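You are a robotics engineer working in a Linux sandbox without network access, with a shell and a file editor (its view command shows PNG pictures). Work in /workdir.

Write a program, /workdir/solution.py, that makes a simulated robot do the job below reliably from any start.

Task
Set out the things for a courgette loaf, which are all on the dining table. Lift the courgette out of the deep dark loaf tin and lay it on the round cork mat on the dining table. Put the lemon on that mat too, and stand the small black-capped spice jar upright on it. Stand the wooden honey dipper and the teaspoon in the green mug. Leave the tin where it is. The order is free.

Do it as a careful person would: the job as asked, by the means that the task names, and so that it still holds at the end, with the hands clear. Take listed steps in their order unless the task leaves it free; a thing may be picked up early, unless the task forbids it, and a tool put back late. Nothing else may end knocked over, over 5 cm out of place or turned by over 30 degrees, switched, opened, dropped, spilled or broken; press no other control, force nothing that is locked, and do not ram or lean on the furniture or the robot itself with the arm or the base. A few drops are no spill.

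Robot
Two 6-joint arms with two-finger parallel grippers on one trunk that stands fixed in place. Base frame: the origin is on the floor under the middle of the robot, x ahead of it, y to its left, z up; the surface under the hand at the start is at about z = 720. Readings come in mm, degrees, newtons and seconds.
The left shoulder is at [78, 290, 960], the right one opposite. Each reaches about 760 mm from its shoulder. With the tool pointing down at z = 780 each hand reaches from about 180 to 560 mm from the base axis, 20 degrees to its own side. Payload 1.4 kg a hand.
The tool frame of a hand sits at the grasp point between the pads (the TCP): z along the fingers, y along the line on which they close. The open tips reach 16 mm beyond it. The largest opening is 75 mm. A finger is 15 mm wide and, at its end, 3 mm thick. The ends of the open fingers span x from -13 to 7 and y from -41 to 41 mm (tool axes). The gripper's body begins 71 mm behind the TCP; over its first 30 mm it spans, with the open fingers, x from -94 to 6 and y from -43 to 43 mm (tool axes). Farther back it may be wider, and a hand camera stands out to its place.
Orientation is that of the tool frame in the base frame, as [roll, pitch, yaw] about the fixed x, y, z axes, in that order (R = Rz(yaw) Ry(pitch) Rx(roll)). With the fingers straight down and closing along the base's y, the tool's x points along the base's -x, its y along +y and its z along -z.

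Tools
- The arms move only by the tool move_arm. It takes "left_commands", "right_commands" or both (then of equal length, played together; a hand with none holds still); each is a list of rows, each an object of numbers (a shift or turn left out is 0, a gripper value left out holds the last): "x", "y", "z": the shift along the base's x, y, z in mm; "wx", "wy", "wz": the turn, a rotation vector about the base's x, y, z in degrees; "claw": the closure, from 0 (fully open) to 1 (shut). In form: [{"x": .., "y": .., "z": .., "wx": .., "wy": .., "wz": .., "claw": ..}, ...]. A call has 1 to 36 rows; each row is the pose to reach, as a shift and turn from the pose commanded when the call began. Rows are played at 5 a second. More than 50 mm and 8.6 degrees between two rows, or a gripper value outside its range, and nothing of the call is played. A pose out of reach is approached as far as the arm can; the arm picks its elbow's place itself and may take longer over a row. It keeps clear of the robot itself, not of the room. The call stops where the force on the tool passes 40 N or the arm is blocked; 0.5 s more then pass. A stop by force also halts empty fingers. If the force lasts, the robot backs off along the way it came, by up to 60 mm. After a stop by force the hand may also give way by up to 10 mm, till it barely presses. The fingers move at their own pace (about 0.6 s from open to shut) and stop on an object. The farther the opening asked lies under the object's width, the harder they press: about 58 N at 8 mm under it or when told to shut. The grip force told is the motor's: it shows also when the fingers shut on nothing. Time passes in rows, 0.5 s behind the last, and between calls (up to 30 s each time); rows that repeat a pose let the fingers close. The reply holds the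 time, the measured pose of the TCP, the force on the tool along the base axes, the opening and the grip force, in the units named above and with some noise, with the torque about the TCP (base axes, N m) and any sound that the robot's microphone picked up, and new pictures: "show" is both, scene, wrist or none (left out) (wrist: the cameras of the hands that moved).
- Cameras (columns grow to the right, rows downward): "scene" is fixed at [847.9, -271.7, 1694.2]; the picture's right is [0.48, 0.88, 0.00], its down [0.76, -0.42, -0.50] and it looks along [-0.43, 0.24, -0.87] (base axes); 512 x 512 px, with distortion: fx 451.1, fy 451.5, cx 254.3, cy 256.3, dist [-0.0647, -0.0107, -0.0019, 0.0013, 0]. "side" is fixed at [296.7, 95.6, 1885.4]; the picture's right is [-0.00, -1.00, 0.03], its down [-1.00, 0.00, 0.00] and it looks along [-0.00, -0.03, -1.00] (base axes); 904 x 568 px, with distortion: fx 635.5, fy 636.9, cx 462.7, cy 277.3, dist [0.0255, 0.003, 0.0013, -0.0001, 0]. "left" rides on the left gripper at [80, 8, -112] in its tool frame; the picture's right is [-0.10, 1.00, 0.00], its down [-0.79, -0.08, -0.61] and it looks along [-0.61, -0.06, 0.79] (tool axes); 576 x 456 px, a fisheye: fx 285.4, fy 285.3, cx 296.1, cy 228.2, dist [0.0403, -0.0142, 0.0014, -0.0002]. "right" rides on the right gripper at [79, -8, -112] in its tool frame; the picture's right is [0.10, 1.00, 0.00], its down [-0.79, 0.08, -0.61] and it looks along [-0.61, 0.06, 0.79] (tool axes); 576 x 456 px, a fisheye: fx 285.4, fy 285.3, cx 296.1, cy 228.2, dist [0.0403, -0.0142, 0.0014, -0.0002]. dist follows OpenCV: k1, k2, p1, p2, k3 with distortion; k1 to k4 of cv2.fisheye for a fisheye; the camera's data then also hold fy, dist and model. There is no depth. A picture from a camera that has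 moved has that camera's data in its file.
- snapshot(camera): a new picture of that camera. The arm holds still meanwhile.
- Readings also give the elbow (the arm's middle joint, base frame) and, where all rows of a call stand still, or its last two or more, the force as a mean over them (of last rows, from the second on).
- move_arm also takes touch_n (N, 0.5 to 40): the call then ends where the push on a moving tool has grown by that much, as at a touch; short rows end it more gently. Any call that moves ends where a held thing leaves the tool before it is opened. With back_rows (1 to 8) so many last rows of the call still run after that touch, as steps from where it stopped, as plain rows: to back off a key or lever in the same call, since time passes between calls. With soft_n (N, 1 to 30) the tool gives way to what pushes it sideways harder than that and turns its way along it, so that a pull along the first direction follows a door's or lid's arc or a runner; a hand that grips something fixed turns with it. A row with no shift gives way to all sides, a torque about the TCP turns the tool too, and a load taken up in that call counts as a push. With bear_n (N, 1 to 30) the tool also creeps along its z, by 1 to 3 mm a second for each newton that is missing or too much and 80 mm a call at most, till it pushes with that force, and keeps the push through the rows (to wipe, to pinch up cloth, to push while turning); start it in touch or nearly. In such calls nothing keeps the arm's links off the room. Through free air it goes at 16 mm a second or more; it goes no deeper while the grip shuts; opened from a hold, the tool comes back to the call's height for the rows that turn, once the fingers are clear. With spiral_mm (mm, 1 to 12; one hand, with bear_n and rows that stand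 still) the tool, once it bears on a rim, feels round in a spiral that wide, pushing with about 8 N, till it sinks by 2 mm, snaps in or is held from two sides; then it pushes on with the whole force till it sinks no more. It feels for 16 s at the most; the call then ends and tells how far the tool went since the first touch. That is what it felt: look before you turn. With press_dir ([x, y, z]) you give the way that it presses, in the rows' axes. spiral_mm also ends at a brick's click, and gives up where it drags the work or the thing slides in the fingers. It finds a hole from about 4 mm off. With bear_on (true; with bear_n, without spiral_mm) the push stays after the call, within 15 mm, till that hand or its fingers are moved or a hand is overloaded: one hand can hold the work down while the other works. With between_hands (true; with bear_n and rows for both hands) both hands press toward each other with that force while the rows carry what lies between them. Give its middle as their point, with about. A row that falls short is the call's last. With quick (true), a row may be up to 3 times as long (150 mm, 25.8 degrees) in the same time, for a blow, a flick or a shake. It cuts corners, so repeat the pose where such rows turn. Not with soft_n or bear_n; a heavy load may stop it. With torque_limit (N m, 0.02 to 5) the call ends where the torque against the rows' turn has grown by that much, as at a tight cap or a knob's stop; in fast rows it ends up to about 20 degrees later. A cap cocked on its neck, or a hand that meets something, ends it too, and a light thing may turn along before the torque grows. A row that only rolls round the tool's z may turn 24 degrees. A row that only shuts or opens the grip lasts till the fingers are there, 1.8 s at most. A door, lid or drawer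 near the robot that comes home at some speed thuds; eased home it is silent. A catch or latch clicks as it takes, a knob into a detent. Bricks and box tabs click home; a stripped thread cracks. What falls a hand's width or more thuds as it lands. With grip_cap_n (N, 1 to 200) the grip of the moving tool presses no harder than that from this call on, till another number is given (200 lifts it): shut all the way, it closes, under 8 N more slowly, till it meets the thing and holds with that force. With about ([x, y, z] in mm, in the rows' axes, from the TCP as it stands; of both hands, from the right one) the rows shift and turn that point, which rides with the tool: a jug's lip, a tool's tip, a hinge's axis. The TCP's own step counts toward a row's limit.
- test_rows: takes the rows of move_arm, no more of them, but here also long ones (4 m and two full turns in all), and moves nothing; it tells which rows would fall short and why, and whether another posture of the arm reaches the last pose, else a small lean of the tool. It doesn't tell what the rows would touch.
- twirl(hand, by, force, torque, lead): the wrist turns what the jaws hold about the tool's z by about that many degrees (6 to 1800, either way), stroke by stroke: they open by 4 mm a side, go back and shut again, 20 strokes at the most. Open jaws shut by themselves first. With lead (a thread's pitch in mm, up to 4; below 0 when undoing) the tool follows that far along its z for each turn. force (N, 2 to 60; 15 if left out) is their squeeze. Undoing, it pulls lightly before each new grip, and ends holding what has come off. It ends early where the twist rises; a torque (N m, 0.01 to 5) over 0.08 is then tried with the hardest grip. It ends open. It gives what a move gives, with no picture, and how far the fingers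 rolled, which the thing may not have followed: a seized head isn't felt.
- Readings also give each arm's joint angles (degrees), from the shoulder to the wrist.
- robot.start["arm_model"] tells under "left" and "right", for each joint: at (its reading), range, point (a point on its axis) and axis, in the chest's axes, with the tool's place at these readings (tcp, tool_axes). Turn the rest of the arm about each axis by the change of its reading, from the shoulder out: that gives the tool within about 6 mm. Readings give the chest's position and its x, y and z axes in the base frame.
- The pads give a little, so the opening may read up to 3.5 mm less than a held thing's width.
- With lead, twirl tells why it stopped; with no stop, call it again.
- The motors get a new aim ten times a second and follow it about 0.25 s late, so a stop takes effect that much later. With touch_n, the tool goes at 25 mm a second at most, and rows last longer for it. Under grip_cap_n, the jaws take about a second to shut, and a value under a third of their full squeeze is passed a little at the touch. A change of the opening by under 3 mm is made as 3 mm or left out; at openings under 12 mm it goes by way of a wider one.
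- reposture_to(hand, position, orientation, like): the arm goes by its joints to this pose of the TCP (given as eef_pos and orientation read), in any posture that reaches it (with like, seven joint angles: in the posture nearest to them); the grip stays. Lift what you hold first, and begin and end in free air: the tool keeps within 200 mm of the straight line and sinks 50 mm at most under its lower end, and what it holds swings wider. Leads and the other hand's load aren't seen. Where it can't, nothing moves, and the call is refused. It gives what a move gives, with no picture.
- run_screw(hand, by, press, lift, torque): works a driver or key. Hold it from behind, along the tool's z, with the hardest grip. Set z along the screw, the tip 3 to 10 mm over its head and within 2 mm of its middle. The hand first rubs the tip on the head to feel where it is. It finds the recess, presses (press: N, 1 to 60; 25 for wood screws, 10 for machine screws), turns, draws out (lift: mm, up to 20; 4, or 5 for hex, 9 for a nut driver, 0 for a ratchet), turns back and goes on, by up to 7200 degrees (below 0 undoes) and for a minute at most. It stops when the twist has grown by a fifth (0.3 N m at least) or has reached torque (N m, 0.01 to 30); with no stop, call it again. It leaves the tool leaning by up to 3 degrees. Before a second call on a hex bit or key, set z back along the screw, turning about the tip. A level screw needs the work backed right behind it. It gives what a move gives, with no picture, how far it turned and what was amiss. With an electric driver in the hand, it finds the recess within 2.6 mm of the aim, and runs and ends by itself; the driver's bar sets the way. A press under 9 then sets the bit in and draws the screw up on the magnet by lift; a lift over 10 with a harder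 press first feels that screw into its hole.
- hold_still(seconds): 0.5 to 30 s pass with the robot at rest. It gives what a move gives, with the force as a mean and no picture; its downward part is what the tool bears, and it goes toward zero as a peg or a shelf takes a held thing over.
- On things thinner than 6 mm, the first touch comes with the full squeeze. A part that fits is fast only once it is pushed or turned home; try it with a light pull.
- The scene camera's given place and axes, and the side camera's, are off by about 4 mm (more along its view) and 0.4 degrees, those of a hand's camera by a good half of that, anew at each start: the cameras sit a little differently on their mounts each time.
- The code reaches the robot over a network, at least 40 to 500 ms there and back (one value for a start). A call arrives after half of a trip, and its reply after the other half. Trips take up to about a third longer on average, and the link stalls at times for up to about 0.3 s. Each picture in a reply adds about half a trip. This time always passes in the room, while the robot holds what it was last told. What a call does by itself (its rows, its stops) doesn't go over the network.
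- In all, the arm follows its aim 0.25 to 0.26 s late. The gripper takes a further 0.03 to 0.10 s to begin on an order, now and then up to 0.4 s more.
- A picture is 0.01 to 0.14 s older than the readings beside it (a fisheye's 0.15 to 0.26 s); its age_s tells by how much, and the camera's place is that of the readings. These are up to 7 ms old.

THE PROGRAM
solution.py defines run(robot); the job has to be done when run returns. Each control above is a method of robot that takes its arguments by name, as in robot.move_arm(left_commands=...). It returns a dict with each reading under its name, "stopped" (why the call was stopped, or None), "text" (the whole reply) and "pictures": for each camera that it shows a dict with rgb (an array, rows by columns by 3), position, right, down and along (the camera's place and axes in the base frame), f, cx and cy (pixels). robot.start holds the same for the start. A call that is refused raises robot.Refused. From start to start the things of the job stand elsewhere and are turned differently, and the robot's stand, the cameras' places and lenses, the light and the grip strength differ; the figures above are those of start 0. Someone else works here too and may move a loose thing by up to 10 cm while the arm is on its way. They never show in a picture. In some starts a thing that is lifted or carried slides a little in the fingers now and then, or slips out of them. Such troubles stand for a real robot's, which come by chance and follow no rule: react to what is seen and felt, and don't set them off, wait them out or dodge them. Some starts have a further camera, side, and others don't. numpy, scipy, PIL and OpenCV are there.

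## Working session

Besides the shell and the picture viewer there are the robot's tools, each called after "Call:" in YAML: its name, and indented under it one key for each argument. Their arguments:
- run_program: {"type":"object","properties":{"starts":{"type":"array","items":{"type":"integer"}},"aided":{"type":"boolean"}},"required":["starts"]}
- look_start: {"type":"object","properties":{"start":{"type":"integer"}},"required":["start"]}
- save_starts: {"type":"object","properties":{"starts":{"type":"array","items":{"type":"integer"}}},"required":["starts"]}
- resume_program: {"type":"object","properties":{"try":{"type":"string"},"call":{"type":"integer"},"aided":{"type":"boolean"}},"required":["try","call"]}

Start 0 reads:
time_s: 0.0
left_eef_pos: [302.6, 143.0, 999.7]
left_orientation: [179.9, 0.2, -180.0]
left_contact_force: [0.3, 0.4, -0.1]
left_torque: [0.01, 0.01, 0.03]
left_gripper_width: 75.0
left_finger_force: 0.1
left_joint angles: [28.8, 12.1, 0.0, 86.7, 81.1, 90.2, 28.8]
left_elbow: [126.0, 264.0, 1217.9]
right_eef_pos: [263.5, -74.5, 999.4]
right_orientation: [-179.9, 0.4, -179.8]
right_contact_force: [0.0, 0.6, -0.6]
right_torque: [-0.01, 0.01, -0.02]
right_gripper_width: 75.0
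right_finger_force: 0.1
right_joint angles: [42.5, 13.8, 0.0, 84.6, 81.4, 90.3, 42.3]
right_elbow: [120.9, -243.7, 1216.0]
chest position: [-0.1, 0.1, 959.8]
chest axes: [[1.0, -0.0002, 0.0], [0.0002, 1.0, 0.0], [0.0, 0.0, 1.0]]
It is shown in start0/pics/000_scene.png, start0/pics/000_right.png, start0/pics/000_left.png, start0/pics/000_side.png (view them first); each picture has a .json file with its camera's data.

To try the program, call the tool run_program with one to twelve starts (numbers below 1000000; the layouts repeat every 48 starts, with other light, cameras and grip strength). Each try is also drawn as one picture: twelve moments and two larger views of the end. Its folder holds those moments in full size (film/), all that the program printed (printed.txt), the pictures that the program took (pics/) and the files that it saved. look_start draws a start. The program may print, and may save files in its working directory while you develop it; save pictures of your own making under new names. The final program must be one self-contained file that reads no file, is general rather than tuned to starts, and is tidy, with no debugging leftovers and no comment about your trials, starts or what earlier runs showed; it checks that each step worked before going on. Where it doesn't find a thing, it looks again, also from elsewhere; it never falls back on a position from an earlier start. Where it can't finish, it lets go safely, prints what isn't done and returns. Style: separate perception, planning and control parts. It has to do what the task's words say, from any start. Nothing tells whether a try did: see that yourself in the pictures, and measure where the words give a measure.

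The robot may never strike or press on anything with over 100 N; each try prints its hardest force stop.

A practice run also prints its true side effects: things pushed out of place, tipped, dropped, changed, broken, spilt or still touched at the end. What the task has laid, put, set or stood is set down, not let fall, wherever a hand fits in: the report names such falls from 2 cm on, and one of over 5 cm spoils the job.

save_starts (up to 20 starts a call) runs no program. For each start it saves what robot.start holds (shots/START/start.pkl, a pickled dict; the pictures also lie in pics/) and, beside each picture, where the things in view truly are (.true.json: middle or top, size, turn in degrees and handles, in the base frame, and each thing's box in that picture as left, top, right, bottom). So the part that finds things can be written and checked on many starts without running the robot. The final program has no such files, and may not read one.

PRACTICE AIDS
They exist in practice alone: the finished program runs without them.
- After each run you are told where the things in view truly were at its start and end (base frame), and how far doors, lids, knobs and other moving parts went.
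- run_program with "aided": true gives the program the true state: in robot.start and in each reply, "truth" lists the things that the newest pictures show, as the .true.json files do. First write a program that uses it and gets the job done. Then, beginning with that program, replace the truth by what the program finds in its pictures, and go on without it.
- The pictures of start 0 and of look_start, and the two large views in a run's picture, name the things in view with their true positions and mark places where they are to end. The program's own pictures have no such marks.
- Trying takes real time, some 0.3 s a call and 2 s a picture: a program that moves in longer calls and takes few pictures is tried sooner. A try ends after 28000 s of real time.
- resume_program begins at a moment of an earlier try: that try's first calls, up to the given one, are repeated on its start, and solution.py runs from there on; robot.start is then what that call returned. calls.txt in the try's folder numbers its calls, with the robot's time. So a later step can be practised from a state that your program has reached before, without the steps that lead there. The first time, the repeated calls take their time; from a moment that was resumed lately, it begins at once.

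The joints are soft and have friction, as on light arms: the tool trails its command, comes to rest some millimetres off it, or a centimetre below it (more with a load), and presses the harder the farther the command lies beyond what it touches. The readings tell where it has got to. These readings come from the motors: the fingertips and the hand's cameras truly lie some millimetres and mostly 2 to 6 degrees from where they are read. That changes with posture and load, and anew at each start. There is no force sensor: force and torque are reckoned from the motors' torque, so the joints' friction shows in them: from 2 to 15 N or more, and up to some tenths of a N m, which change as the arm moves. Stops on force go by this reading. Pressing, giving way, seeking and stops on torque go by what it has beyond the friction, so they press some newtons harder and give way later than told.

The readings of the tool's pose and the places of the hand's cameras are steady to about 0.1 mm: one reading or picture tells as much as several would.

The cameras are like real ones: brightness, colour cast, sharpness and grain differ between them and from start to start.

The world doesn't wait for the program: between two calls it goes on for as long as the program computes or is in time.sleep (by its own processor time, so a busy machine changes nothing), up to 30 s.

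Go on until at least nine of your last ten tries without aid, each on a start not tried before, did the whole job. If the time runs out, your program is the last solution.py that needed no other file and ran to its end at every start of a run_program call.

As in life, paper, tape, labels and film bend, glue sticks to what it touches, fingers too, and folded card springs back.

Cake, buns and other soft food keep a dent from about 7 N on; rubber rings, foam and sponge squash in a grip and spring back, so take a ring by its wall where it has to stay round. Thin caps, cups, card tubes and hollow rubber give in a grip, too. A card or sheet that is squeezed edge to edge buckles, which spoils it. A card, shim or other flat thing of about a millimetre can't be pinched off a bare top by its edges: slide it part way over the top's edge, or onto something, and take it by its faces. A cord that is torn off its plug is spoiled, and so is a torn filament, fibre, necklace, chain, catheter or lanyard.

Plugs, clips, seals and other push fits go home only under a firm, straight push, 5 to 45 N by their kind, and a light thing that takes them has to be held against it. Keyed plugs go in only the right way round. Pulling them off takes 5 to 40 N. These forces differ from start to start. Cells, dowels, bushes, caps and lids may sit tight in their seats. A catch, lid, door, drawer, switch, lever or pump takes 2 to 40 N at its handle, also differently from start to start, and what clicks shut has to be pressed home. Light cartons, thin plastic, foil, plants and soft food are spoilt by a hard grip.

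```bash
cd /workdir; ls -laR . | head -50; for f in start0/pics/*.json; do echo $f; cat $f; echo; done; nproc; free -g; python3 -c "import cv2, scipy, numpy, sys; print(cv2.__version__, scipy.__version__, numpy.__version__, sys.version)"; pip list 2>/dev/null
```

```text
.:
total 16
drwxr-xr-x  4 agent agent 4096 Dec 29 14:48 .
drwxr-xr-x 22 root  root  4096 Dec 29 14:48 ..
drwxr-xr-x  2 agent agent 4096 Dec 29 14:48 pics
drwxr-xr-x  3 agent agent 4096 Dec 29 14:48 start0

./pics:
total 8
drwxr-xr-x 2 agent agent 4096 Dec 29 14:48 .
drwxr-xr-x 4 agent agent 4096 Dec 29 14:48 ..

./start0:
total 12
drwxr-xr-x 3 agent agent 4096 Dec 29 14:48 .
drwxr-xr-x 4 agent agent 4096 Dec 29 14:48 ..
drwxr-xr-x 2 agent agent 4096 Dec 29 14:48 pics

./start0/pics:
total 1772
drwxr-xr-x 2 agent agent   4096 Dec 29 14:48 .
drwxr-xr-x 3 agent agent   4096 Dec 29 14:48 ..
-rw-r--r-- 1 agent agent    273 Jan  1  1970 000_left.json
-rw-r--r-- 1 agent agent 357360 Jan  1  1970 000_left.png
-rw-r--r-- 1 agent agent    273 Jan  1  1970 000_right.json
-rw-r--r-- 1 agent agent 362057 Jan  1  1970 000_right.png
-rw-r--r-- 1 agent agent    274 Jan  1  1970 000_scene.json
-rw-r--r-- 1 agent agent 382287 Jan  1  1970 000_scene.png
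-rw-r--r-- 1 agent agent    273 Jan  1  1970 000_side.json
-rw-r--r-- 1 agent agent 678463 Jan  1  1970 000_side.png
start0/pics/000_left.json
{"position": [224.0, 149.7, 1110.9], "right": [0.0977, 0.9952, 0.0019], "down": [0.785, -0.0782, 0.6146], "along": [0.6117, -0.0584, -0.7889], "f": 285.4, "cx": 296.1, "cy": 228.2, "fy": 285.3, "dist": [0.0403, -0.0142, 0.0014, -0.0002], "model": "fisheye", "age_s": 0.222}
start0/pics/000_right.json
{"position": [183.1, -82.2, 1110.5], "right": [-0.1006, 0.9949, -0.002], "down": [0.7831, 0.0804, 0.6166], "along": [0.6136, 0.0605, -0.7872], "f": 285.4, "cx": 296.1, "cy": 228.2, "fy": 285.3, "dist": [0.0403, -0.0142, 0.0014, -0.0002], "model": "fisheye", "age_s": 0.163}
start0/pics/000_scene.json
{"position": [847.9, -271.7, 1694.2], "right": [0.4831, 0.8755, 0.0], "down": [0.76, -0.4194, -0.4964], "along": [-0.4346, 0.2398, -0.8681], "f": 451.1, "cx": 254.3, "cy": 256.3, "fy": 451.5, "dist": [-0.0647, -0.0107, -0.0019, 0.0013, 0], "model": "radial", "age_s": 0.107}
start0/pics/000_side.json
{"position": [296.7, 95.6, 1885.4], "right": [-0.0002, -0.9994, 0.0337], "down": [-1.0, 0.0004, 0.0049], "along": [-0.0049, -0.0337, -0.9994], "f": 635.5, "cx": 462.7, "cy": 277.3, "fy": 636.9, "dist": [0.0255, 0.003, 0.0013, -0.0001, 0], "model": "radial", "age_s": 0.092}
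2
               total        used        free      shared  buff/cache   available
Mem:               3           0           3           0           0           3
Swap:              0           0           0
4.12.0 1.16.1 2.3.5 3.13.15 (main, Aug  5 2026, 12:25:43) [GCC 15.3.0]
```

View /workdir/start0/pics/000_scene.png

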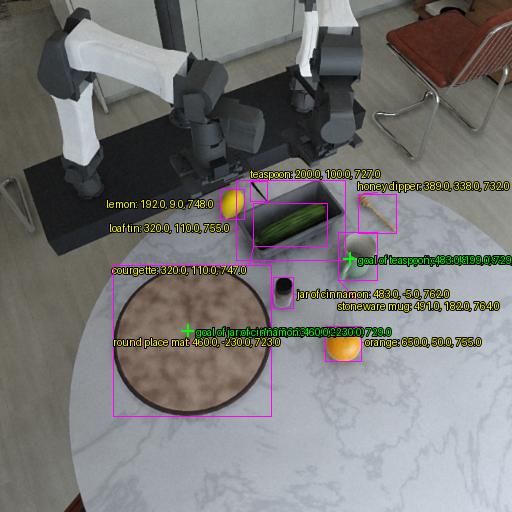

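View /workdir/start0/pics/000_side.png

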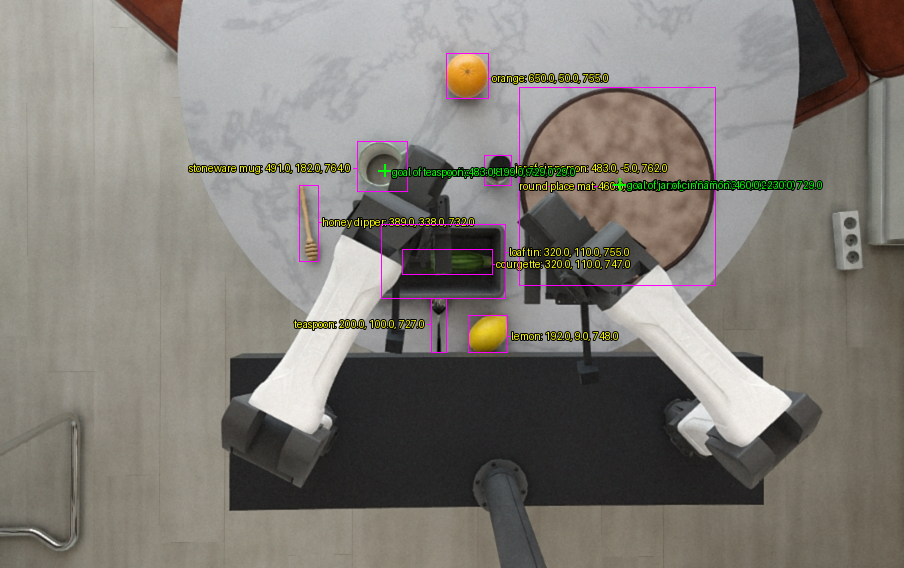

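View /workdir/start0/pics/000_left.png

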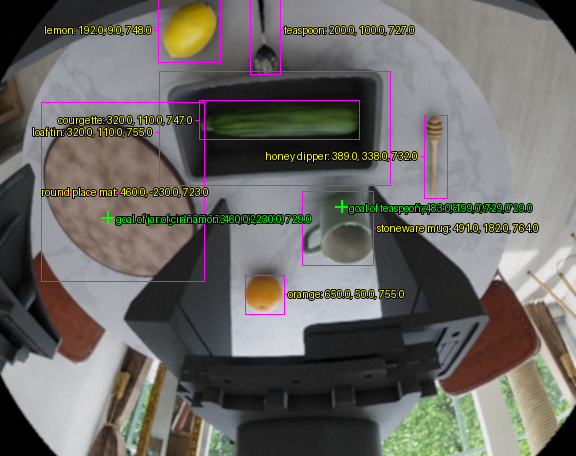

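View /workdir/start0/pics/000_right.png

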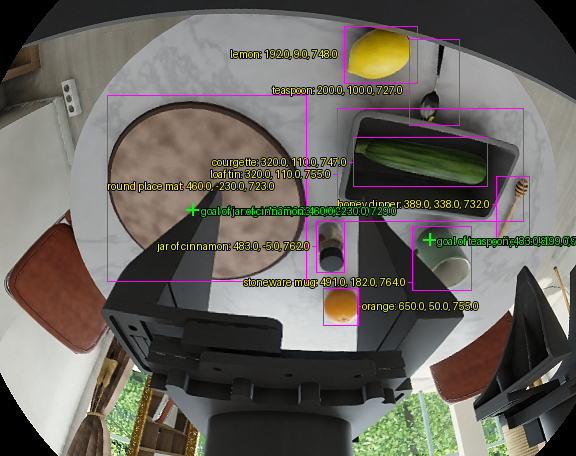

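Call:
save_starts:
  starts: [0,1,2,3,4,5,6,7,8,9,10,11,12,13,14,15,16,17,18,19]

```text
shots/0: start.pkl, pics/000_scene.true.json, pics/000_right.true.json, pics/000_left.true.json, pics/000_side.true.json
shots/1: start.pkl, pics/000_scene.true.json, pics/000_right.true.json, pics/000_left.true.json, pics/000_side.true.json
shots/2: start.pkl, pics/000_scene.true.json, pics/000_right.true.json, pics/000_left.true.json, pics/000_side.true.json
shots/3: start.pkl, pics/000_scene.true.json, pics/000_right.true.json, pics/000_left.true.json, pics/000_side.true.json
shots/4: start.pkl, pics/000_scene.true.json, pics/000_right.true.json, pics/000_left.true.json, pics/000_side.true.json
shots/5: start.pkl, pics/000_scene.true.json, pics/000_right.true.json, pics/000_left.true.json, pics/000_side.true.json
shots/6: start.pkl, pics/000_scene.true.json, pics/000_right.true.json, pics/000_left.true.json, pics/000_side.true.json
shots/7: start.pkl, pics/000_scene.true.json, pics/000_right.true.json, pics/000_left.true.json, pics/000_side.true.json
shots/8: start.pkl, pics/000_scene.true.json, pics/000_right.true.json, pics/000_left.true.json, pics/000_side.true.json
shots/9: start.pkl, pics/000_scene.true.json, pics/000_right.true.json, pics/000_left.true.json, pics/000_side.true.json
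shots/10: start.pkl, pics/000_scene.true.json, pics/000_right.true.json, pics/000_left.true.json, pics/000_side.true.json
shots/11: start.pkl, pics/000_scene.true.json, pics/000_right.true.json, pics/000_left.true.json, pics/000_side.true.json
shots/12: start.pkl, pics/000_scene.true.json, pics/000_right.true.json, pics/000_left.true.json, pics/000_side.true.json
shots/13: start.pkl, pics/000_scene.true.json, pics/000_right.true.json, pics/000_left.true.json, pics/000_side.true.json
shots/14: start.pkl, pics/000_scene.true.json, pics/000_right.true.json, pics/000_left.true.json, pics/000_side.true.json
shots/15: start.pkl, pics/000_scene.true.json, pics/000_right.true.json, pics/000_left.true.json, pics/000_side.true.json
shots/16: start.pkl, pics/000_scene.true.json, pics/000_right.true.json, pics/000_left.true.json, pics/000_side.true.json
shots/17: start.pkl, pics/000_scene.true.json, pics/000_right.true.json, pics/000_left.true.json, pics/000_side.true.json
shots/18: start.pkl, pics/000_scene.true.json, pics/000_right.true.json, pics/000_left.true.json, pics/000_side.true.json
shots/19: start.pkl, pics/000_scene.true.json, pics/000_right.true.json, pics/000_left.true.json, pics/000_side.true.json
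```

Call:
save_starts:
  starts: [20,21,22,23,24,25,26,27,28,29,30,31,32,33,34,35,36,37,38,39]

```text
shots/20: start.pkl, pics/000_scene.true.json, pics/000_right.true.json, pics/000_left.true.json, pics/000_side.true.json
shots/21: start.pkl, pics/000_scene.true.json, pics/000_right.true.json, pics/000_left.true.json, pics/000_side.true.json
shots/22: start.pkl, pics/000_scene.true.json, pics/000_right.true.json, pics/000_left.true.json, pics/000_side.true.json
shots/23: start.pkl, pics/000_scene.true.json, pics/000_right.true.json, pics/000_left.true.json, pics/000_side.true.json
shots/24: start.pkl, pics/000_scene.true.json, pics/000_right.true.json, pics/000_left.true.json, pics/000_side.true.json
shots/25: start.pkl, pics/000_scene.true.json, pics/000_right.true.json, pics/000_left.true.json, pics/000_side.true.json
shots/26: start.pkl, pics/000_scene.true.json, pics/000_right.true.json, pics/000_left.true.json, pics/000_side.true.json
shots/27: start.pkl, pics/000_scene.true.json, pics/000_right.true.json, pics/000_left.true.json, pics/000_side.true.json
shots/28: start.pkl, pics/000_scene.true.json, pics/000_right.true.json, pics/000_left.true.json, pics/000_side.true.json
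shots/29: start.pkl, pics/000_scene.true.json, pics/000_right.true.json, pics/000_left.true.json, pics/000_side.true.json
shots/30: start.pkl, pics/000_scene.true.json, pics/000_right.true.json, pics/000_left.true.json, pics/000_side.true.json
shots/31: start.pkl, pics/000_scene.true.json, pics/000_right.true.json, pics/000_left.true.json, pics/000_side.true.json
shots/32: start.pkl, pics/000_scene.true.json, pics/000_right.true.json, pics/000_left.true.json, pics/000_side.true.json
shots/33: start.pkl, pics/000_scene.true.json, pics/000_right.true.json, pics/000_left.true.json, pics/000_side.true.json
shots/34: start.pkl, pics/000_scene.true.json, pics/000_right.true.json, pics/000_left.true.json, pics/000_side.true.json
shots/35: start.pkl, pics/000_scene.true.json, pics/000_right.true.json, pics/000_left.true.json, pics/000_side.true.json
shots/36: start.pkl, pics/000_scene.true.json, pics/000_right.true.json, pics/000_left.true.json, pics/000_side.true.json
shots/37: start.pkl, pics/000_scene.true.json, pics/000_right.true.json, pics/000_left.true.json, pics/000_side.true.json
shots/38: start.pkl, pics/000_scene.true.json, pics/000_right.true.json, pics/000_left.true.json, pics/000_side.true.json
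shots/39: start.pkl, pics/000_scene.true.json, pics/000_right.true.json, pics/000_left.true.json, pics/000_side.true.json
```

Call:
save_starts:
  starts: [40,41,42,43,44,45,46,47,48,49,50,51,52,53,54,55,56,57,58,59]

```text
shots/40: start.pkl, pics/000_scene.true.json, pics/000_right.true.json, pics/000_left.true.json, pics/000_side.true.json
shots/41: start.pkl, pics/000_scene.true.json, pics/000_right.true.json, pics/000_left.true.json, pics/000_side.true.json
shots/42: start.pkl, pics/000_scene.true.json, pics/000_right.true.json, pics/000_left.true.json, pics/000_side.true.json
shots/43: start.pkl, pics/000_scene.true.json, pics/000_right.true.json, pics/000_left.true.json, pics/000_side.true.json
shots/44: start.pkl, pics/000_scene.true.json, pics/000_right.true.json, pics/000_left.true.json, pics/000_side.true.json
shots/45: start.pkl, pics/000_scene.true.json, pics/000_right.true.json, pics/000_left.true.json, pics/000_side.true.json
shots/46: start.pkl, pics/000_scene.true.json, pics/000_right.true.json, pics/000_left.true.json, pics/000_side.true.json
shots/47: start.pkl, pics/000_scene.true.json, pics/000_right.true.json, pics/000_left.true.json, pics/000_side.true.json
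shots/48: start.pkl, pics/000_scene.true.json, pics/000_right.true.json, pics/000_left.true.json, pics/000_side.true.json
shots/49: start.pkl, pics/000_scene.true.json, pics/000_right.true.json, pics/000_left.true.json, pics/000_side.true.json
shots/50: start.pkl, pics/000_scene.true.json, pics/000_right.true.json, pics/000_left.true.json, pics/000_side.true.json
shots/51: start.pkl, pics/000_scene.true.json, pics/000_right.true.json, pics/000_left.true.json, pics/000_side.true.json
shots/52: start.pkl, pics/000_scene.true.json, pics/000_right.true.json, pics/000_left.true.json, pics/000_side.true.json
shots/53: start.pkl, pics/000_scene.true.json, pics/000_right.true.json, pics/000_left.true.json, pics/000_side.true.json
shots/54: start.pkl, pics/000_scene.true.json, pics/000_right.true.json, pics/000_left.true.json, pics/000_side.true.json
shots/55: start.pkl, pics/000_scene.true.json, pics/000_right.true.json, pics/000_left.true.json, pics/000_side.true.json
shots/56: start.pkl, pics/000_scene.true.json, pics/000_right.true.json, pics/000_left.true.json, pics/000_side.true.json
shots/57: start.pkl, pics/000_scene.true.json, pics/000_right.true.json, pics/000_left.true.json, pics/000_side.true.json
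shots/58: start.pkl, pics/000_scene.true.json, pics/000_right.true.json, pics/000_left.true.json, pics/000_side.true.json
shots/59: start.pkl, pics/000_scene.true.json, pics/000_right.true.json, pics/000_left.true.json, pics/000_side.true.json
```

```bash
cd /workdir; mkdir -p dev; cat > dev/common.py <<'EOF'
import pickle, json, numpy as np, cv2, os, glob
def load(s):
    return pickle.load(open(f'/workdir/shots/{s}/start.pkl','rb'))
def truth(s):
    t={}
    for f in glob.glob(f'/workdir/shots/{s}/pics/*.true.json'):
        for th in json.load(open(f))['things']:
            t.setdefault(th['name'],th)
    return t
EOF
cd dev; python3 -c "
from common import *
for s in range(60):
    t=truth(s); st=load(s)
    print(s, list(st['pictures']), st['left_eef_pos'], st['right_eef_pos'], st['chest position'])
    for n in sorted(t):
        print('    ',n,t[n]['centre'],t[n]['size'],t[n]['yaw'],t[n]['tilt'],t[n]['foot_top_z'],t[n].get('handles',''))
" > all.txt; head -120 all.txt; grep -v '^ ' all.txt
```

```text
0 ['scene', 'right', 'left', 'side'] [302.6, 143.0, 999.7] [263.5, -74.5, 999.4] [-0.1, 0.1, 959.8]
     courgette [320.0, 110.0, 747.0] [209.0, 47.0, 46.0] -90.0 0 [724.0, 770.0] 
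     honey dipper [389.0, 338.0, 732.0] [140.0, 24.0, 24.0] -171.0 0 [720.0, 744.0] 
     jar of cinnamon [483.0, -5.0, 762.0] [44.0, 44.0, 85.0] -145.0 0 [720.0, 805.0] 
     lemon [192.0, 9.0, 748.0] [84.0, 58.0, 57.0] 132.0 0 [720.0, 777.0] 
     loaf tin [320.0, 110.0, 755.0] [250.0, 130.0, 70.0] -90.0 0 [720.0, 790.0] 
     orange [650.0, 50.0, 755.0] [76.0, 76.0, 70.0] -90.0 0 [720.0, 790.0] 
     round place mat [460.0, -230.0, 723.0] [360.0, 360.0, 6.0] -90.0 0 [720.0, 726.0] 
     stoneware mug [491.0, 182.0, 764.0] [115.0, 76.0, 88.0] -64.0 0 [720.0, 808.0] [[513.0, 137.0, 770.0]]
     teaspoon [200.0, 100.0, 727.0] [140.0, 29.0, 14.0] 0.0 0 [720.0, 734.0] [[181.0, 100.0, 727.0]]
1 ['scene', 'right', 'left', 'side'] [268.8, 453.7, 998.3] [289.6, -164.6, 1026.8] [-0.0, 0.0, 959.9]
     courgette [420.0, 60.0, 747.0] [209.0, 47.0, 46.0] -90.0 0 [724.0, 770.0] 
     honey dipper [585.0, 236.0, 732.0] [140.0, 24.0, 24.0] 50.0 0 [720.0, 744.0] 
     jar of cinnamon [619.0, -17.0, 762.0] [44.0, 44.0, 85.0] 71.0 0 [720.0, 805.0] 
     lemon [247.0, -62.0, 748.0] [84.0, 58.0, 57.0] 176.0 0 [720.0, 777.0] 
     loaf tin [420.0, 60.0, 755.0] [250.0, 130.0, 70.0] -90.0 0 [720.0, 790.0] 
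     round place mat [560.0, -280.0, 723.0] [360.0, 360.0, 6.0] -90.0 0 [720.0, 726.0] 
     stoneware mug [659.0, 105.0, 764.0] [115.0, 76.0, 88.0] 12.0 0 [720.0, 808.0] [[708.0, 115.0, 770.0]]
     teaspoon [319.0, 78.0, 727.0] [140.0, 29.0, 14.0] -83.0 0 [720.0, 734.0] [[317.0, 97.0, 727.0]]
2 ['scene', 'right', 'left', 'side'] [282.2, 177.3, 999.8] [261.5, -81.4, 999.7] [0.1, -0.0, 959.9]
     courgette [370.0, 60.0, 747.0] [209.0, 47.0, 46.0] -90.0 0 [724.0, 770.0] 
     honey dipper [509.0, 370.0, 732.0] [140.0, 24.0, 24.0] -91.0 0 [720.0, 744.0] 
     jar of cinnamon [593.0, -45.0, 762.0] [44.0, 44.0, 85.0] 170.0 0 [720.0, 805.0] 
     lemon [238.0, 22.0, 748.0] [84.0, 58.0, 57.0] -178.0 0 [720.0, 777.0] 
     loaf tin [370.0, 60.0, 755.0] [250.0, 130.0, 70.0] -90.0 0 [720.0, 790.0] 
     round place mat [510.0, -280.0, 723.0] [360.0, 360.0, 6.0] -90.0 0 [720.0, 726.0] 
     stoneware mug [611.0, 194.0, 764.0] [115.0, 76.0, 88.0] 7.0 0 [720.0, 808.0] [[661.0, 201.0, 770.0]]
     teaspoon [265.0, 155.0, 727.0] [140.0, 29.0, 14.0] 89.0 0 [720.0, 734.0] [[265.0, 136.0, 727.0]]
3 ['scene', 'right', 'left', 'side'] [304.8, 145.7, 1028.6] [288.7, -167.9, 999.1] [0.1, -0.1, 959.9]
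     courgette [420.0, 60.0, 747.0] [209.0, 47.0, 46.0] -90.0 0 [724.0, 770.0] 
     honey dipper [608.0, 296.0, 732.0] [140.0, 24.0, 24.0] -162.0 0 [720.0, 744.0] 
     jar of cinnamon [599.0, -21.0, 762.0] [44.0, 44.0, 85.0] 41.0 0 [720.0, 805.0] 
     lemon [324.0, -158.0, 748.0] [84.0, 58.0, 57.0] -177.0 0 [720.0, 777.0] 
     loaf tin [420.0, 60.0, 755.0] [250.0, 130.0, 70.0] -90.0 0 [720.0, 790.0] 
     round place mat [560.0, -280.0, 723.0] [360.0, 360.0, 6.0] -90.0 0 [720.0, 726.0] 
     stoneware mug [631.0, 145.0, 764.0] [115.0, 76.0, 88.0] 87.0 0 [720.0, 808.0] [[634.0, 196.0, 770.0]]
     teaspoon [286.0, 63.0, 727.0] [140.0, 29.0, 14.0] 105.0 0 [720.0, 734.0] [[291.0, 44.0, 727.0]]
4 ['scene', 'right', 'left', 'side'] [308.4, 125.1, 1000.2] [293.8, -153.5, 998.9] [-0.1, 0.0, 960.1]
     courgette [420.0, 60.0, 747.0] [209.0, 47.0, 46.0] -90.0 0 [724.0, 770.0] 
     honey dipper [432.0, 275.0, 732.0] [140.0, 24.0, 24.0] 79.0 0 [720.0, 744.0] 
     jar of cinnamon [639.0, -31.0, 762.0] [44.0, 44.0, 85.0] -31.0 0 [720.0, 805.0] 
     lemon [308.0, -224.0, 748.0] [84.0, 58.0, 57.0] 31.0 0 [720.0, 777.0] 
     loaf tin [420.0, 60.0, 755.0] [250.0, 130.0, 70.0] -90.0 0 [720.0, 790.0] 
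     round place mat [560.0, -280.0, 723.0] [360.0, 360.0, 6.0] -90.0 0 [720.0, 726.0] 
     stoneware mug [635.0, 184.0, 764.0] [115.0, 76.0, 88.0] 74.0 0 [720.0, 808.0] [[649.0, 232.0, 770.0]]
     teaspoon [262.0, 80.0, 727.0] [140.0, 29.0, 14.0] 94.0 0 [720.0, 734.0] [[264.0, 61.0, 727.0]]
5 ['scene', 'right', 'left', 'side'] [282.7, 431.9, 996.6] [271.8, -193.8, 1029.3] [-0.1, 0.0, 960.1]
     courgette [470.0, 10.0, 747.0] [209.0, 47.0, 46.0] -90.0 0 [724.0, 770.0] 
     honey dipper [474.0, 268.0, 732.0] [140.0, 24.0, 24.0] 88.0 0 [720.0, 744.0] 
     jar of cinnamon [586.0, -83.0, 762.0] [44.0, 44.0, 85.0] -49.0 0 [720.0, 805.0] 
     lemon [315.0, -217.0, 748.0] [84.0, 58.0, 57.0] 104.0 0 [720.0, 777.0] 
     loaf tin [470.0, 10.0, 755.0] [250.0, 130.0, 70.0] -90.0 0 [720.0, 790.0] 
     round place mat [610.0, -330.0, 723.0] [360.0, 360.0, 6.0] -90.0 0 [720.0, 726.0] 
     stoneware mug [646.0, 95.0, 764.0] [115.0, 76.0, 88.0] 5.0 0 [720.0, 808.0] [[696.0, 100.0, 770.0]]
     teaspoon [305.0, -50.0, 727.0] [140.0, 29.0, 14.0] 100.0 0 [720.0, 734.0] [[308.0, -69.0, 727.0]]
6 ['scene', 'right', 'left', 'side'] [288.6, 169.3, 999.2] [264.6, -62.1, 999.9] [0.1, -0.0, 960.0]
     courgette [320.0, 160.0, 747.0] [209.0, 47.0, 46.0] -90.0 0 [724.0, 770.0] 
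     honey dipper [400.0, 341.0, 732.0] [140.0, 24.0, 24.0] 170.0 0 [720.0, 744.0] 
     jar of cinnamon [528.0, 46.0, 762.0] [44.0, 44.0, 85.0] 107.0 0 [720.0, 805.0] 
     lemon [207.0, -127.0, 748.0] [84.0, 58.0, 57.0] 0.0 0 [720.0, 777.0] 
     loaf tin [320.0, 160.0, 755.0] [250.0, 130.0, 70.0] -90.0 0 [720.0, 790.0] 
     orange [650.0, 100.0, 755.0] [76.0, 76.0, 70.0] -90.0 0 [720.0, 790.0] 
     round place mat [460.0, -180.0, 723.0] [360.0, 360.0, 6.0] -90.0 0 [720.0, 726.0] 
     stoneware mug [541.0, 193.0, 764.0] [115.0, 76.0, 88.0] -87.0 0 [720.0, 808.0] [[544.0, 143.0, 770.0]]
     teaspoon [178.0, 180.0, 727.0] [140.0, 29.0, 14.0] -101.0 0 [720.0, 734.0] [[182.0, 199.0, 727.0]]
7 ['scene', 'right', 'left', 'side'] [310.5, 125.4, 999.6] [295.4, -153.6, 999.4] [0.1, -0.2, 959.9]
     courgette [420.0, 60.0, 747.0] [209.0, 47.0, 46.0] -90.0 0 [724.0, 770.0] 
     honey dipper [582.0, 273.0, 732.0] [140.0, 24.0, 24.0] 167.0 0 [720.0, 744.0] 
     jar of cinnamon [641.0, -55.0, 762.0] [44.0, 44.0, 85.0] -123.0 0 [720.0, 805.0] 
     lemon [277.0, -209.0, 748.0] [84.0, 58.0, 57.0] 96.0 0 [720.0, 777.0] 
     loaf tin [420.0, 60.0, 755.0] [250.0, 130.0, 70.0] -90.0 0 [720.0, 790.0] 
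     round place mat [560.0, -280.0, 723.0] [360.0, 360.0, 6.0] -90.0 0 [720.0, 726.0] 
     stoneware mug [716.0, 174.0, 764.0] [115.0, 76.0, 88.0] 8.0 0 [720.0, 808.0] [[766.0, 181.0, 770.0]]
     teaspoon [274.0, 20.0, 727.0] [140.0, 29.0, 14.0] 67.0 0 [720.0, 734.0] [[267.0, 2.0, 727.0]]
8 ['scene', 'right', 'left', 'side'] [290.8, 161.4, 999.6] [261.7, -78.3, 999.8] [0.0, 0.0, 959.9]
     courgette [420.0, 160.0, 747.0] [209.0, 47.0, 46.0] -90.0 0 [724.0, 770.0] 
     honey dipper [561.0, 368.0, 732.0] [140.0, 24.0, 24.0] 16.0 0 [720.0, 744.0] 
     jar of cinnamon [551.0, 43.0, 762.0] [44.0, 44.0, 85.0] -103.0 0 [720.0, 805.0] 
     lemon [264.0, 23.0, 748.0] [84.0, 58.0, 57.0] 97.0 0 [720.0, 777.0] 
     loaf tin [420.0, 160.0, 755.0] [250.0, 130.0, 70.0] -90.0 0 [720.0, 790.0] 
     round place mat [560.0, -180.0, 723.0] [360.0, 360.0, 6.0] -90.0 0 [720.0, 726.0] 
     stoneware mug [647.0, 239.0, 764.0] [115.0, 76.0, 88.0] -147.0 0 [720.0, 808.0] [[605.0, 212.0, 770.0]]
     teaspoon [312.0, 170.0, 727.0] [140.0, 29.0, 14.0] 85.0 0 [720.0, 734.0] [[311.0, 151.0, 727.0]]
9 ['scene', 'right', 'left', 'side'] [281.8, 177.2, 999.0] [270.3, -30.3, 999.7] [-0.2, -0.0, 959.9]
     courgette [370.0, 160.0, 747.0] [209.0, 47.0, 46.0] -90.0 0 [724.0, 770.0] 
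     honey dipper [412.0, 414.0, 732.0] [140.0, 24.0, 24.0] 31.0 0 [720.0, 744.0] 
     jar of cinnamon [488.0, 46.0, 762.0] [44.0, 44.0, 85.0] 78.0 0 [720.0, 805.0] 
     lemon [208.0, -3.0, 748.0] [84.0, 58.0, 57.0] -50.0 0 [720.0, 777.0] 
     loaf tin [370.0, 160.0, 755.0] [250.0, 130.0, 70.0] -90.0 0 [720.0, 790.0] 
     round place mat [510.0, -180.0, 723.0] [360.0, 360.0, 6.0] -90.0 0 [720.0, 726.0] 
     stoneware mug [564.0, 322.0, 764.0] [115.0, 76.0, 88.0] 79.0 0 [720.0, 808.0] [[573.0, 372.0, 770.0]]
     teaspoon [238.0, 156.0, 727.0] [140.0, 29.0, 14.0] -94.0 0 [720.0, 734.0] [[239.0, 175.0, 727.0]]
10 ['scene', 'right', 'left', 'side'] [263.3, 76.1, 1001.6] [306.3, -129.5, 999.2] [-0.1, -0.1, 960.0]
     courgette [370.0, 60.0, 747.0] [209.0, 47.0, 46.0] -90.0 0 [724.0, 770.0] 
     honey dipper [369.0, 287.0, 732.0] [140.0, 24.0, 24.0] 56.0 0 [720.0, 744.0] 
     jar of cinnamon [522.0, -61.0, 762.0] [44.0, 44.0, 85.0] 180.0 0 [720.0, 805.0] 
     lemon [241.0, -97.0, 748.0] [84.0, 58.0, 57.0] -120.0 0 [720.0, 777.0] 
     loaf tin [370.0, 60.0, 755.0] [250.0, 130.0, 70.0] -90.0 0 [720.0, 790.0] 
     round place mat [510.0, -280.0, 723.0] [360.0, 360.0, 6.0] -90.0 0 [720.0, 726.0] 
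     stoneware mug [604.0, 142.0, 764.0] [115.0, 76.0, 88.0] 75.0 0 [720.0, 808.0] [[617.0, 191.0, 770.0]]
     teaspoon [212.0, 58.0, 727.0] [140.0, 29.0, 14.0] -72.0 0 [720.0, 734.0] [[206.0, 76.0, 727.0]]
11 ['scene', 'right', 'left', 'side'] [252.4, 470.0, 1020.8] [311.5, -122.1, 999.6] [0.0, 0.1, 960.0]
     courgette [420.0, 110.0, 747.0] [209.0, 47.0, 46.0] -90.0 0 [724.0, 770.0] 
     honey dipper [460.0, 372.0, 732.0] [140.0, 24.0, 24.0] -4.0 0 [720.0, 744.0] 
     jar of cinnamon [564.0, 58.0, 762.0] [44.0, 44.0, 85.0] -159.0 0 [720.0, 805.0] 
     lemon [314.0, -184.0, 748.0] [84.0, 58.0, 57.0] -2.0 0 [720.0, 777.0] 
     loaf tin [420.0, 110.0, 755.0] [250.0, 130.0, 70.0] -90.0 0 [720.0, 790.0] 
     round place mat [560.0, -230.0, 723.0] [360.0, 360.0, 6.0] -90.0 0 [720.0, 726.0] 
     stoneware mug [650.0, 188.0, 764.0] [115.0, 76.0, 88.0] 0.0 0 [720.0, 808.0] [[700.0, 187.0, 770.0]]
     teaspoon [290.0, 77.0, 727.0] [140.0, 29.0, 14.0] 60.0 0 [720.0, 734.0] [[281.0, 60.0, 727.0]]
12 ['scene', 'right', 'left', 'side'] [285.5, 173.4, 999.4] [256.9, -93.2, 1029.3] [-0.1, -0.1, 960.1]
     courgette [420.0, 110.0, 747.0] [209.0, 47.0, 46.0] -90.0 0 [724.0, 770.0] 
     honey dipper [538.0, 366.0, 732.0] [140.0, 24.0, 24.0] -167.0 0 [720.0, 744.0] 
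     jar of cinnamon [646.0, 59.0, 762.0] [44.0, 44.0, 85.0] 70.0 0 [720.0, 805.0] 
     lemon [293.0, -122.0, 748.0] [84.0, 58.0, 57.0] 36.0 0 [720.0, 777.0] 
     loaf tin [420.0, 110.0, 755.0] [250.0, 130.0, 70.0] -90.0 0 [720.0, 790.0] 
     round place mat [560.0, -230.0, 723.0] [360.0, 360.0, 6.0] -90.0 0 [720.0, 726.0] 
     stoneware mug [653.0, 201.0, 764.0] [115.0, 76.0, 88.0] -87.0 0 [720.0, 808.0] [[656.0, 151.0, 770.0]]
     teaspoon [283.0, 117.0, 727.0] [140.0, 29.0, 14.0] -56.0 0 [720.0, 734.0] [[272.0, 133.0, 727.0]]
13 ['scene', 'right', 'left', 'side'] [305.2, 131.8, 1000.0] [289.0, -161.5, 999.1] [0.2, 0.0, 960.0]
0 ['scene', 'right', 'left', 'side'] [302.6, 143.0, 999.7] [263.5, -74.5, 999.4] [-0.1, 0.1, 959.8]
1 ['scene', 'right', 'left', 'side'] [268.8, 453.7, 998.3] [289.6, -164.6, 1026.8] [-0.0, 0.0, 959.9]
2 ['scene', 'right', 'left', 'side'] [282.2, 177.3, 999.8] [261.5, -81.4, 999.7] [0.1, -0.0, 959.9]
3 ['scene', 'right', 'left', 'side'] [304.8, 145.7, 1028.6] [288.7, -167.9, 999.1] [0.1, -0.1, 959.9]
4 ['scene', 'right', 'left', 'side'] [308.4, 125.1, 1000.2] [293.8, -153.5, 998.9] [-0.1, 0.0, 960.1]
5 ['scene', 'right', 'left', 'side'] [282.7, 431.9, 996.6] [271.8, -193.8, 1029.3] [-0.1, 0.0, 960.1]
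6 ['scene', 'right', 'left', 'side'] [288.6, 169.3, 999.2] [264.6, -62.1, 999.9] [0.1, -0.0, 960.0]
7 ['scene', 'right', 'left', 'side'] [310.5, 125.4, 999.6] [295.4, -153.6, 999.4] [0.1, -0.2, 959.9]
8 ['scene', 'right', 'left', 'side'] [290.8, 161.4, 999.6] [261.7, -78.3, 999.8] [0.0, 0.0, 959.9]
9 ['scene', 'right', 'left', 'side'] [281.8, 177.2, 999.0] [270.3, -30.3, 999.7] [-0.2, -0.0, 959.9]
10 ['scene', 'right', 'left', 'side'] [263.3, 76.1, 1001.6] [306.3, -129.5, 999.2] [-0.1, -0.1, 960.0]
11 ['scene', 'right', 'left', 'side'] [252.4, 470.0, 1020.8] [311.5, -122.1, 999.6] [0.0, 0.1, 960.0]
12 ['scene', 'right', 'left', 'side'] [285.5, 173.4, 999.4] [256.9, -93.2, 1029.3] [-0.1, -0.1, 960.1]
13 ['scene', 'right', 'left', 'side'] [305.2, 131.8, 1000.0] [289.0, -161.5, 999.1] [0.2, 0.0, 960.0]
14 ['scene', 'right', 'left', 'side'] [295.2, 157.3, 999.4] [256.4, -95.8, 999.0] [0.1, 0.2, 960.0]
15 ['scene', 'right', 'left', 'side'] [325.0, 218.5, 998.5] [266.1, -57.2, 999.9] [-0.0, 0.2, 959.9]
16 ['scene', 'right', 'left', 'side'] [247.9, 475.5, 1029.6] [258.1, -90.2, 999.5] [-0.0, 0.1, 960.1]
17 ['scene', 'right', 'left', 'side'] [283.2, 175.3, 999.7] [255.5, -92.8, 1000.0] [0.0, 0.1, 960.0]
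18 ['scene', 'right', 'left', 'side'] [305.1, 137.0, 999.6] [262.5, -71.2, 999.9] [-0.0, -0.0, 960.0]
19 ['scene', 'right', 'left', 'side'] [292.0, 161.5, 1000.3] [294.0, -156.6, 1019.5] [0.1, 0.0, 959.8]
20 ['scene', 'right', 'left', 'side'] [336.4, 267.8, 999.4] [267.7, -48.4, 1000.0] [0.2, 0.1, 960.2]
21 ['scene', 'right', 'left', 'side'] [305.8, 135.8, 999.5] [260.8, -82.1, 999.4] [-0.2, -0.1, 960.1]
22 ['scene', 'right', 'left', 'side'] [305.8, 136.4, 999.3] [264.0, -67.8, 999.8] [0.1, 0.0, 959.9]
23 ['scene', 'right', 'left', 'side'] [291.7, 155.9, 999.5] [310.7, -119.6, 999.5] [0.0, -0.0, 959.9]
24 ['scene', 'right', 'left', 'side'] [330.4, 215.6, 999.9] [303.6, -134.7, 998.6] [0.1, -0.0, 960.1]
25 ['scene', 'right', 'left', 'side'] [288.6, 163.5, 999.3] [297.8, -149.5, 999.8] [0.1, 0.0, 960.1]
26 ['scene', 'right', 'left', 'side'] [319.1, 230.9, 999.7] [268.4, -46.3, 999.6] [0.0, -0.1, 960.0]
27 ['scene', 'right', 'left', 'side'] [287.0, 169.5, 999.5] [299.8, -143.9, 999.6] [-0.2, 0.2, 960.0]
28 ['scene', 'right', 'left', 'side'] [284.7, 173.6, 999.1] [256.9, -91.7, 1000.6] [0.2, -0.0, 960.1]
29 ['scene', 'right', 'left', 'side'] [322.9, 230.2, 999.7] [265.8, -66.6, 1024.4] [0.1, 0.1, 960.1]
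30 ['scene', 'right', 'left', 'side'] [265.4, 460.9, 998.5] [289.2, -164.3, 999.1] [0.0, -0.1, 959.8]
31 ['scene', 'right', 'left', 'side'] [287.7, 171.1, 999.6] [258.4, -85.1, 999.1] [0.1, 0.1, 959.9]
32 ['scene', 'right', 'left', 'side'] [311.8, 120.6, 999.5] [292.8, -157.9, 999.0] [-0.1, -0.0, 960.1]
33 ['scene', 'right', 'left', 'side'] [297.5, 154.0, 1019.5] [308.4, -127.8, 1000.1] [-0.0, 0.1, 959.9]
34 ['scene', 'right', 'left', 'side'] [280.4, 181.0, 999.0] [267.2, -59.1, 999.2] [-0.1, 0.0, 960.0]
35 ['scene', 'right', 'left', 'side'] [311.2, 121.1, 999.9] [245.2, -117.6, 1031.5] [-0.1, 0.1, 959.9]
36 ['scene', 'right', 'left', 'side'] [303.9, 135.3, 999.7] [308.2, -129.2, 1000.0] [0.2, 0.0, 959.9]
37 ['scene', 'right', 'left', 'side'] [306.4, 129.5, 999.7] [255.4, -99.8, 1030.9] [-0.1, -0.1, 960.1]
38 ['scene', 'right', 'left', 'side'] [246.8, 113.7, 1026.4] [294.6, -152.1, 999.3] [0.2, 0.1, 960.1]
39 ['scene', 'right', 'left', 'side'] [294.3, 159.3, 999.3] [253.9, -96.4, 999.1] [0.2, 0.1, 959.9]
40 ['scene', 'right', 'left', 'side'] [300.3, 140.8, 999.2] [298.5, -146.4, 1022.5] [-0.0, 0.1, 959.9]
41 ['scene', 'right', 'left', 'side'] [266.8, 64.4, 999.9] [291.6, -160.2, 999.3] [0.1, 0.1, 959.9]
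42 ['scene', 'right', 'left', 'side'] [252.2, 101.7, 1022.7] [305.9, -142.5, 1003.0] [0.1, 0.0, 960.0]
43 ['scene', 'right', 'left', 'side'] [310.2, 241.8, 999.2] [268.3, -40.0, 1000.1] [-0.0, -0.1, 959.9]
44 ['scene', 'right', 'left', 'side'] [275.9, 442.3, 998.5] [306.9, -138.1, 1002.8] [0.1, -0.0, 960.0]
45 ['scene', 'right', 'left', 'side'] [292.0, 160.7, 999.7] [306.1, -131.6, 999.3] [0.0, 0.2, 960.1]
46 ['scene', 'right', 'left', 'side'] [289.1, 165.4, 999.7] [263.2, -75.5, 1000.6] [0.1, -0.1, 960.0]
47 ['scene', 'right', 'left', 'side'] [286.8, 169.9, 999.0] [263.9, -72.5, 999.4] [-0.0, 0.0, 960.0]
48 ['scene', 'right', 'left', 'side'] [285.9, 170.2, 999.2] [264.6, -69.6, 1020.6] [-0.1, 0.2, 960.1]
49 ['scene', 'right', 'left', 'side'] [311.9, 120.5, 1000.1] [288.5, -166.2, 1000.0] [-0.0, 0.1, 960.1]
50 ['scene', 'right', 'left', 'side'] [310.1, 120.9, 1000.1] [312.9, -116.7, 999.7] [0.0, 0.1, 960.0]
51 ['scene', 'right', 'left', 'side'] [303.1, 138.0, 1000.5] [310.2, -125.0, 999.6] [-0.0, -0.0, 960.0]
52 ['scene', 'right', 'left', 'side'] [310.3, 123.0, 1000.3] [255.9, -96.2, 1028.4] [0.3, -0.1, 959.9]
53 ['scene', 'right', 'left', 'side'] [259.2, 90.5, 999.6] [324.4, -224.1, 999.7] [-0.0, 0.3, 960.0]
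54 ['scene', 'right', 'left', 'side'] [294.7, 159.1, 999.2] [260.5, -83.0, 999.7] [-0.1, -0.1, 960.0]
55 ['scene', 'right', 'left', 'side'] [304.8, 138.9, 999.6] [282.4, -178.3, 999.4] [0.0, -0.0, 959.9]
56 ['scene', 'right', 'left', 'side'] [284.9, 174.4, 999.0] [268.0, -43.0, 1018.5] [0.1, -0.1, 959.9]
57 ['scene', 'right', 'left', 'side'] [315.7, 235.6, 999.7] [268.8, -44.1, 998.8] [-0.1, 0.0, 960.0]
58 ['scene', 'right', 'left', 'side'] [263.8, 69.9, 1001.6] [307.0, -124.1, 999.1] [-0.0, -0.2, 960.0]
59 ['scene', 'right', 'left', 'side'] [297.1, 149.2, 1000.0] [309.5, -122.3, 999.6] [0.1, 0.1, 959.8]
```

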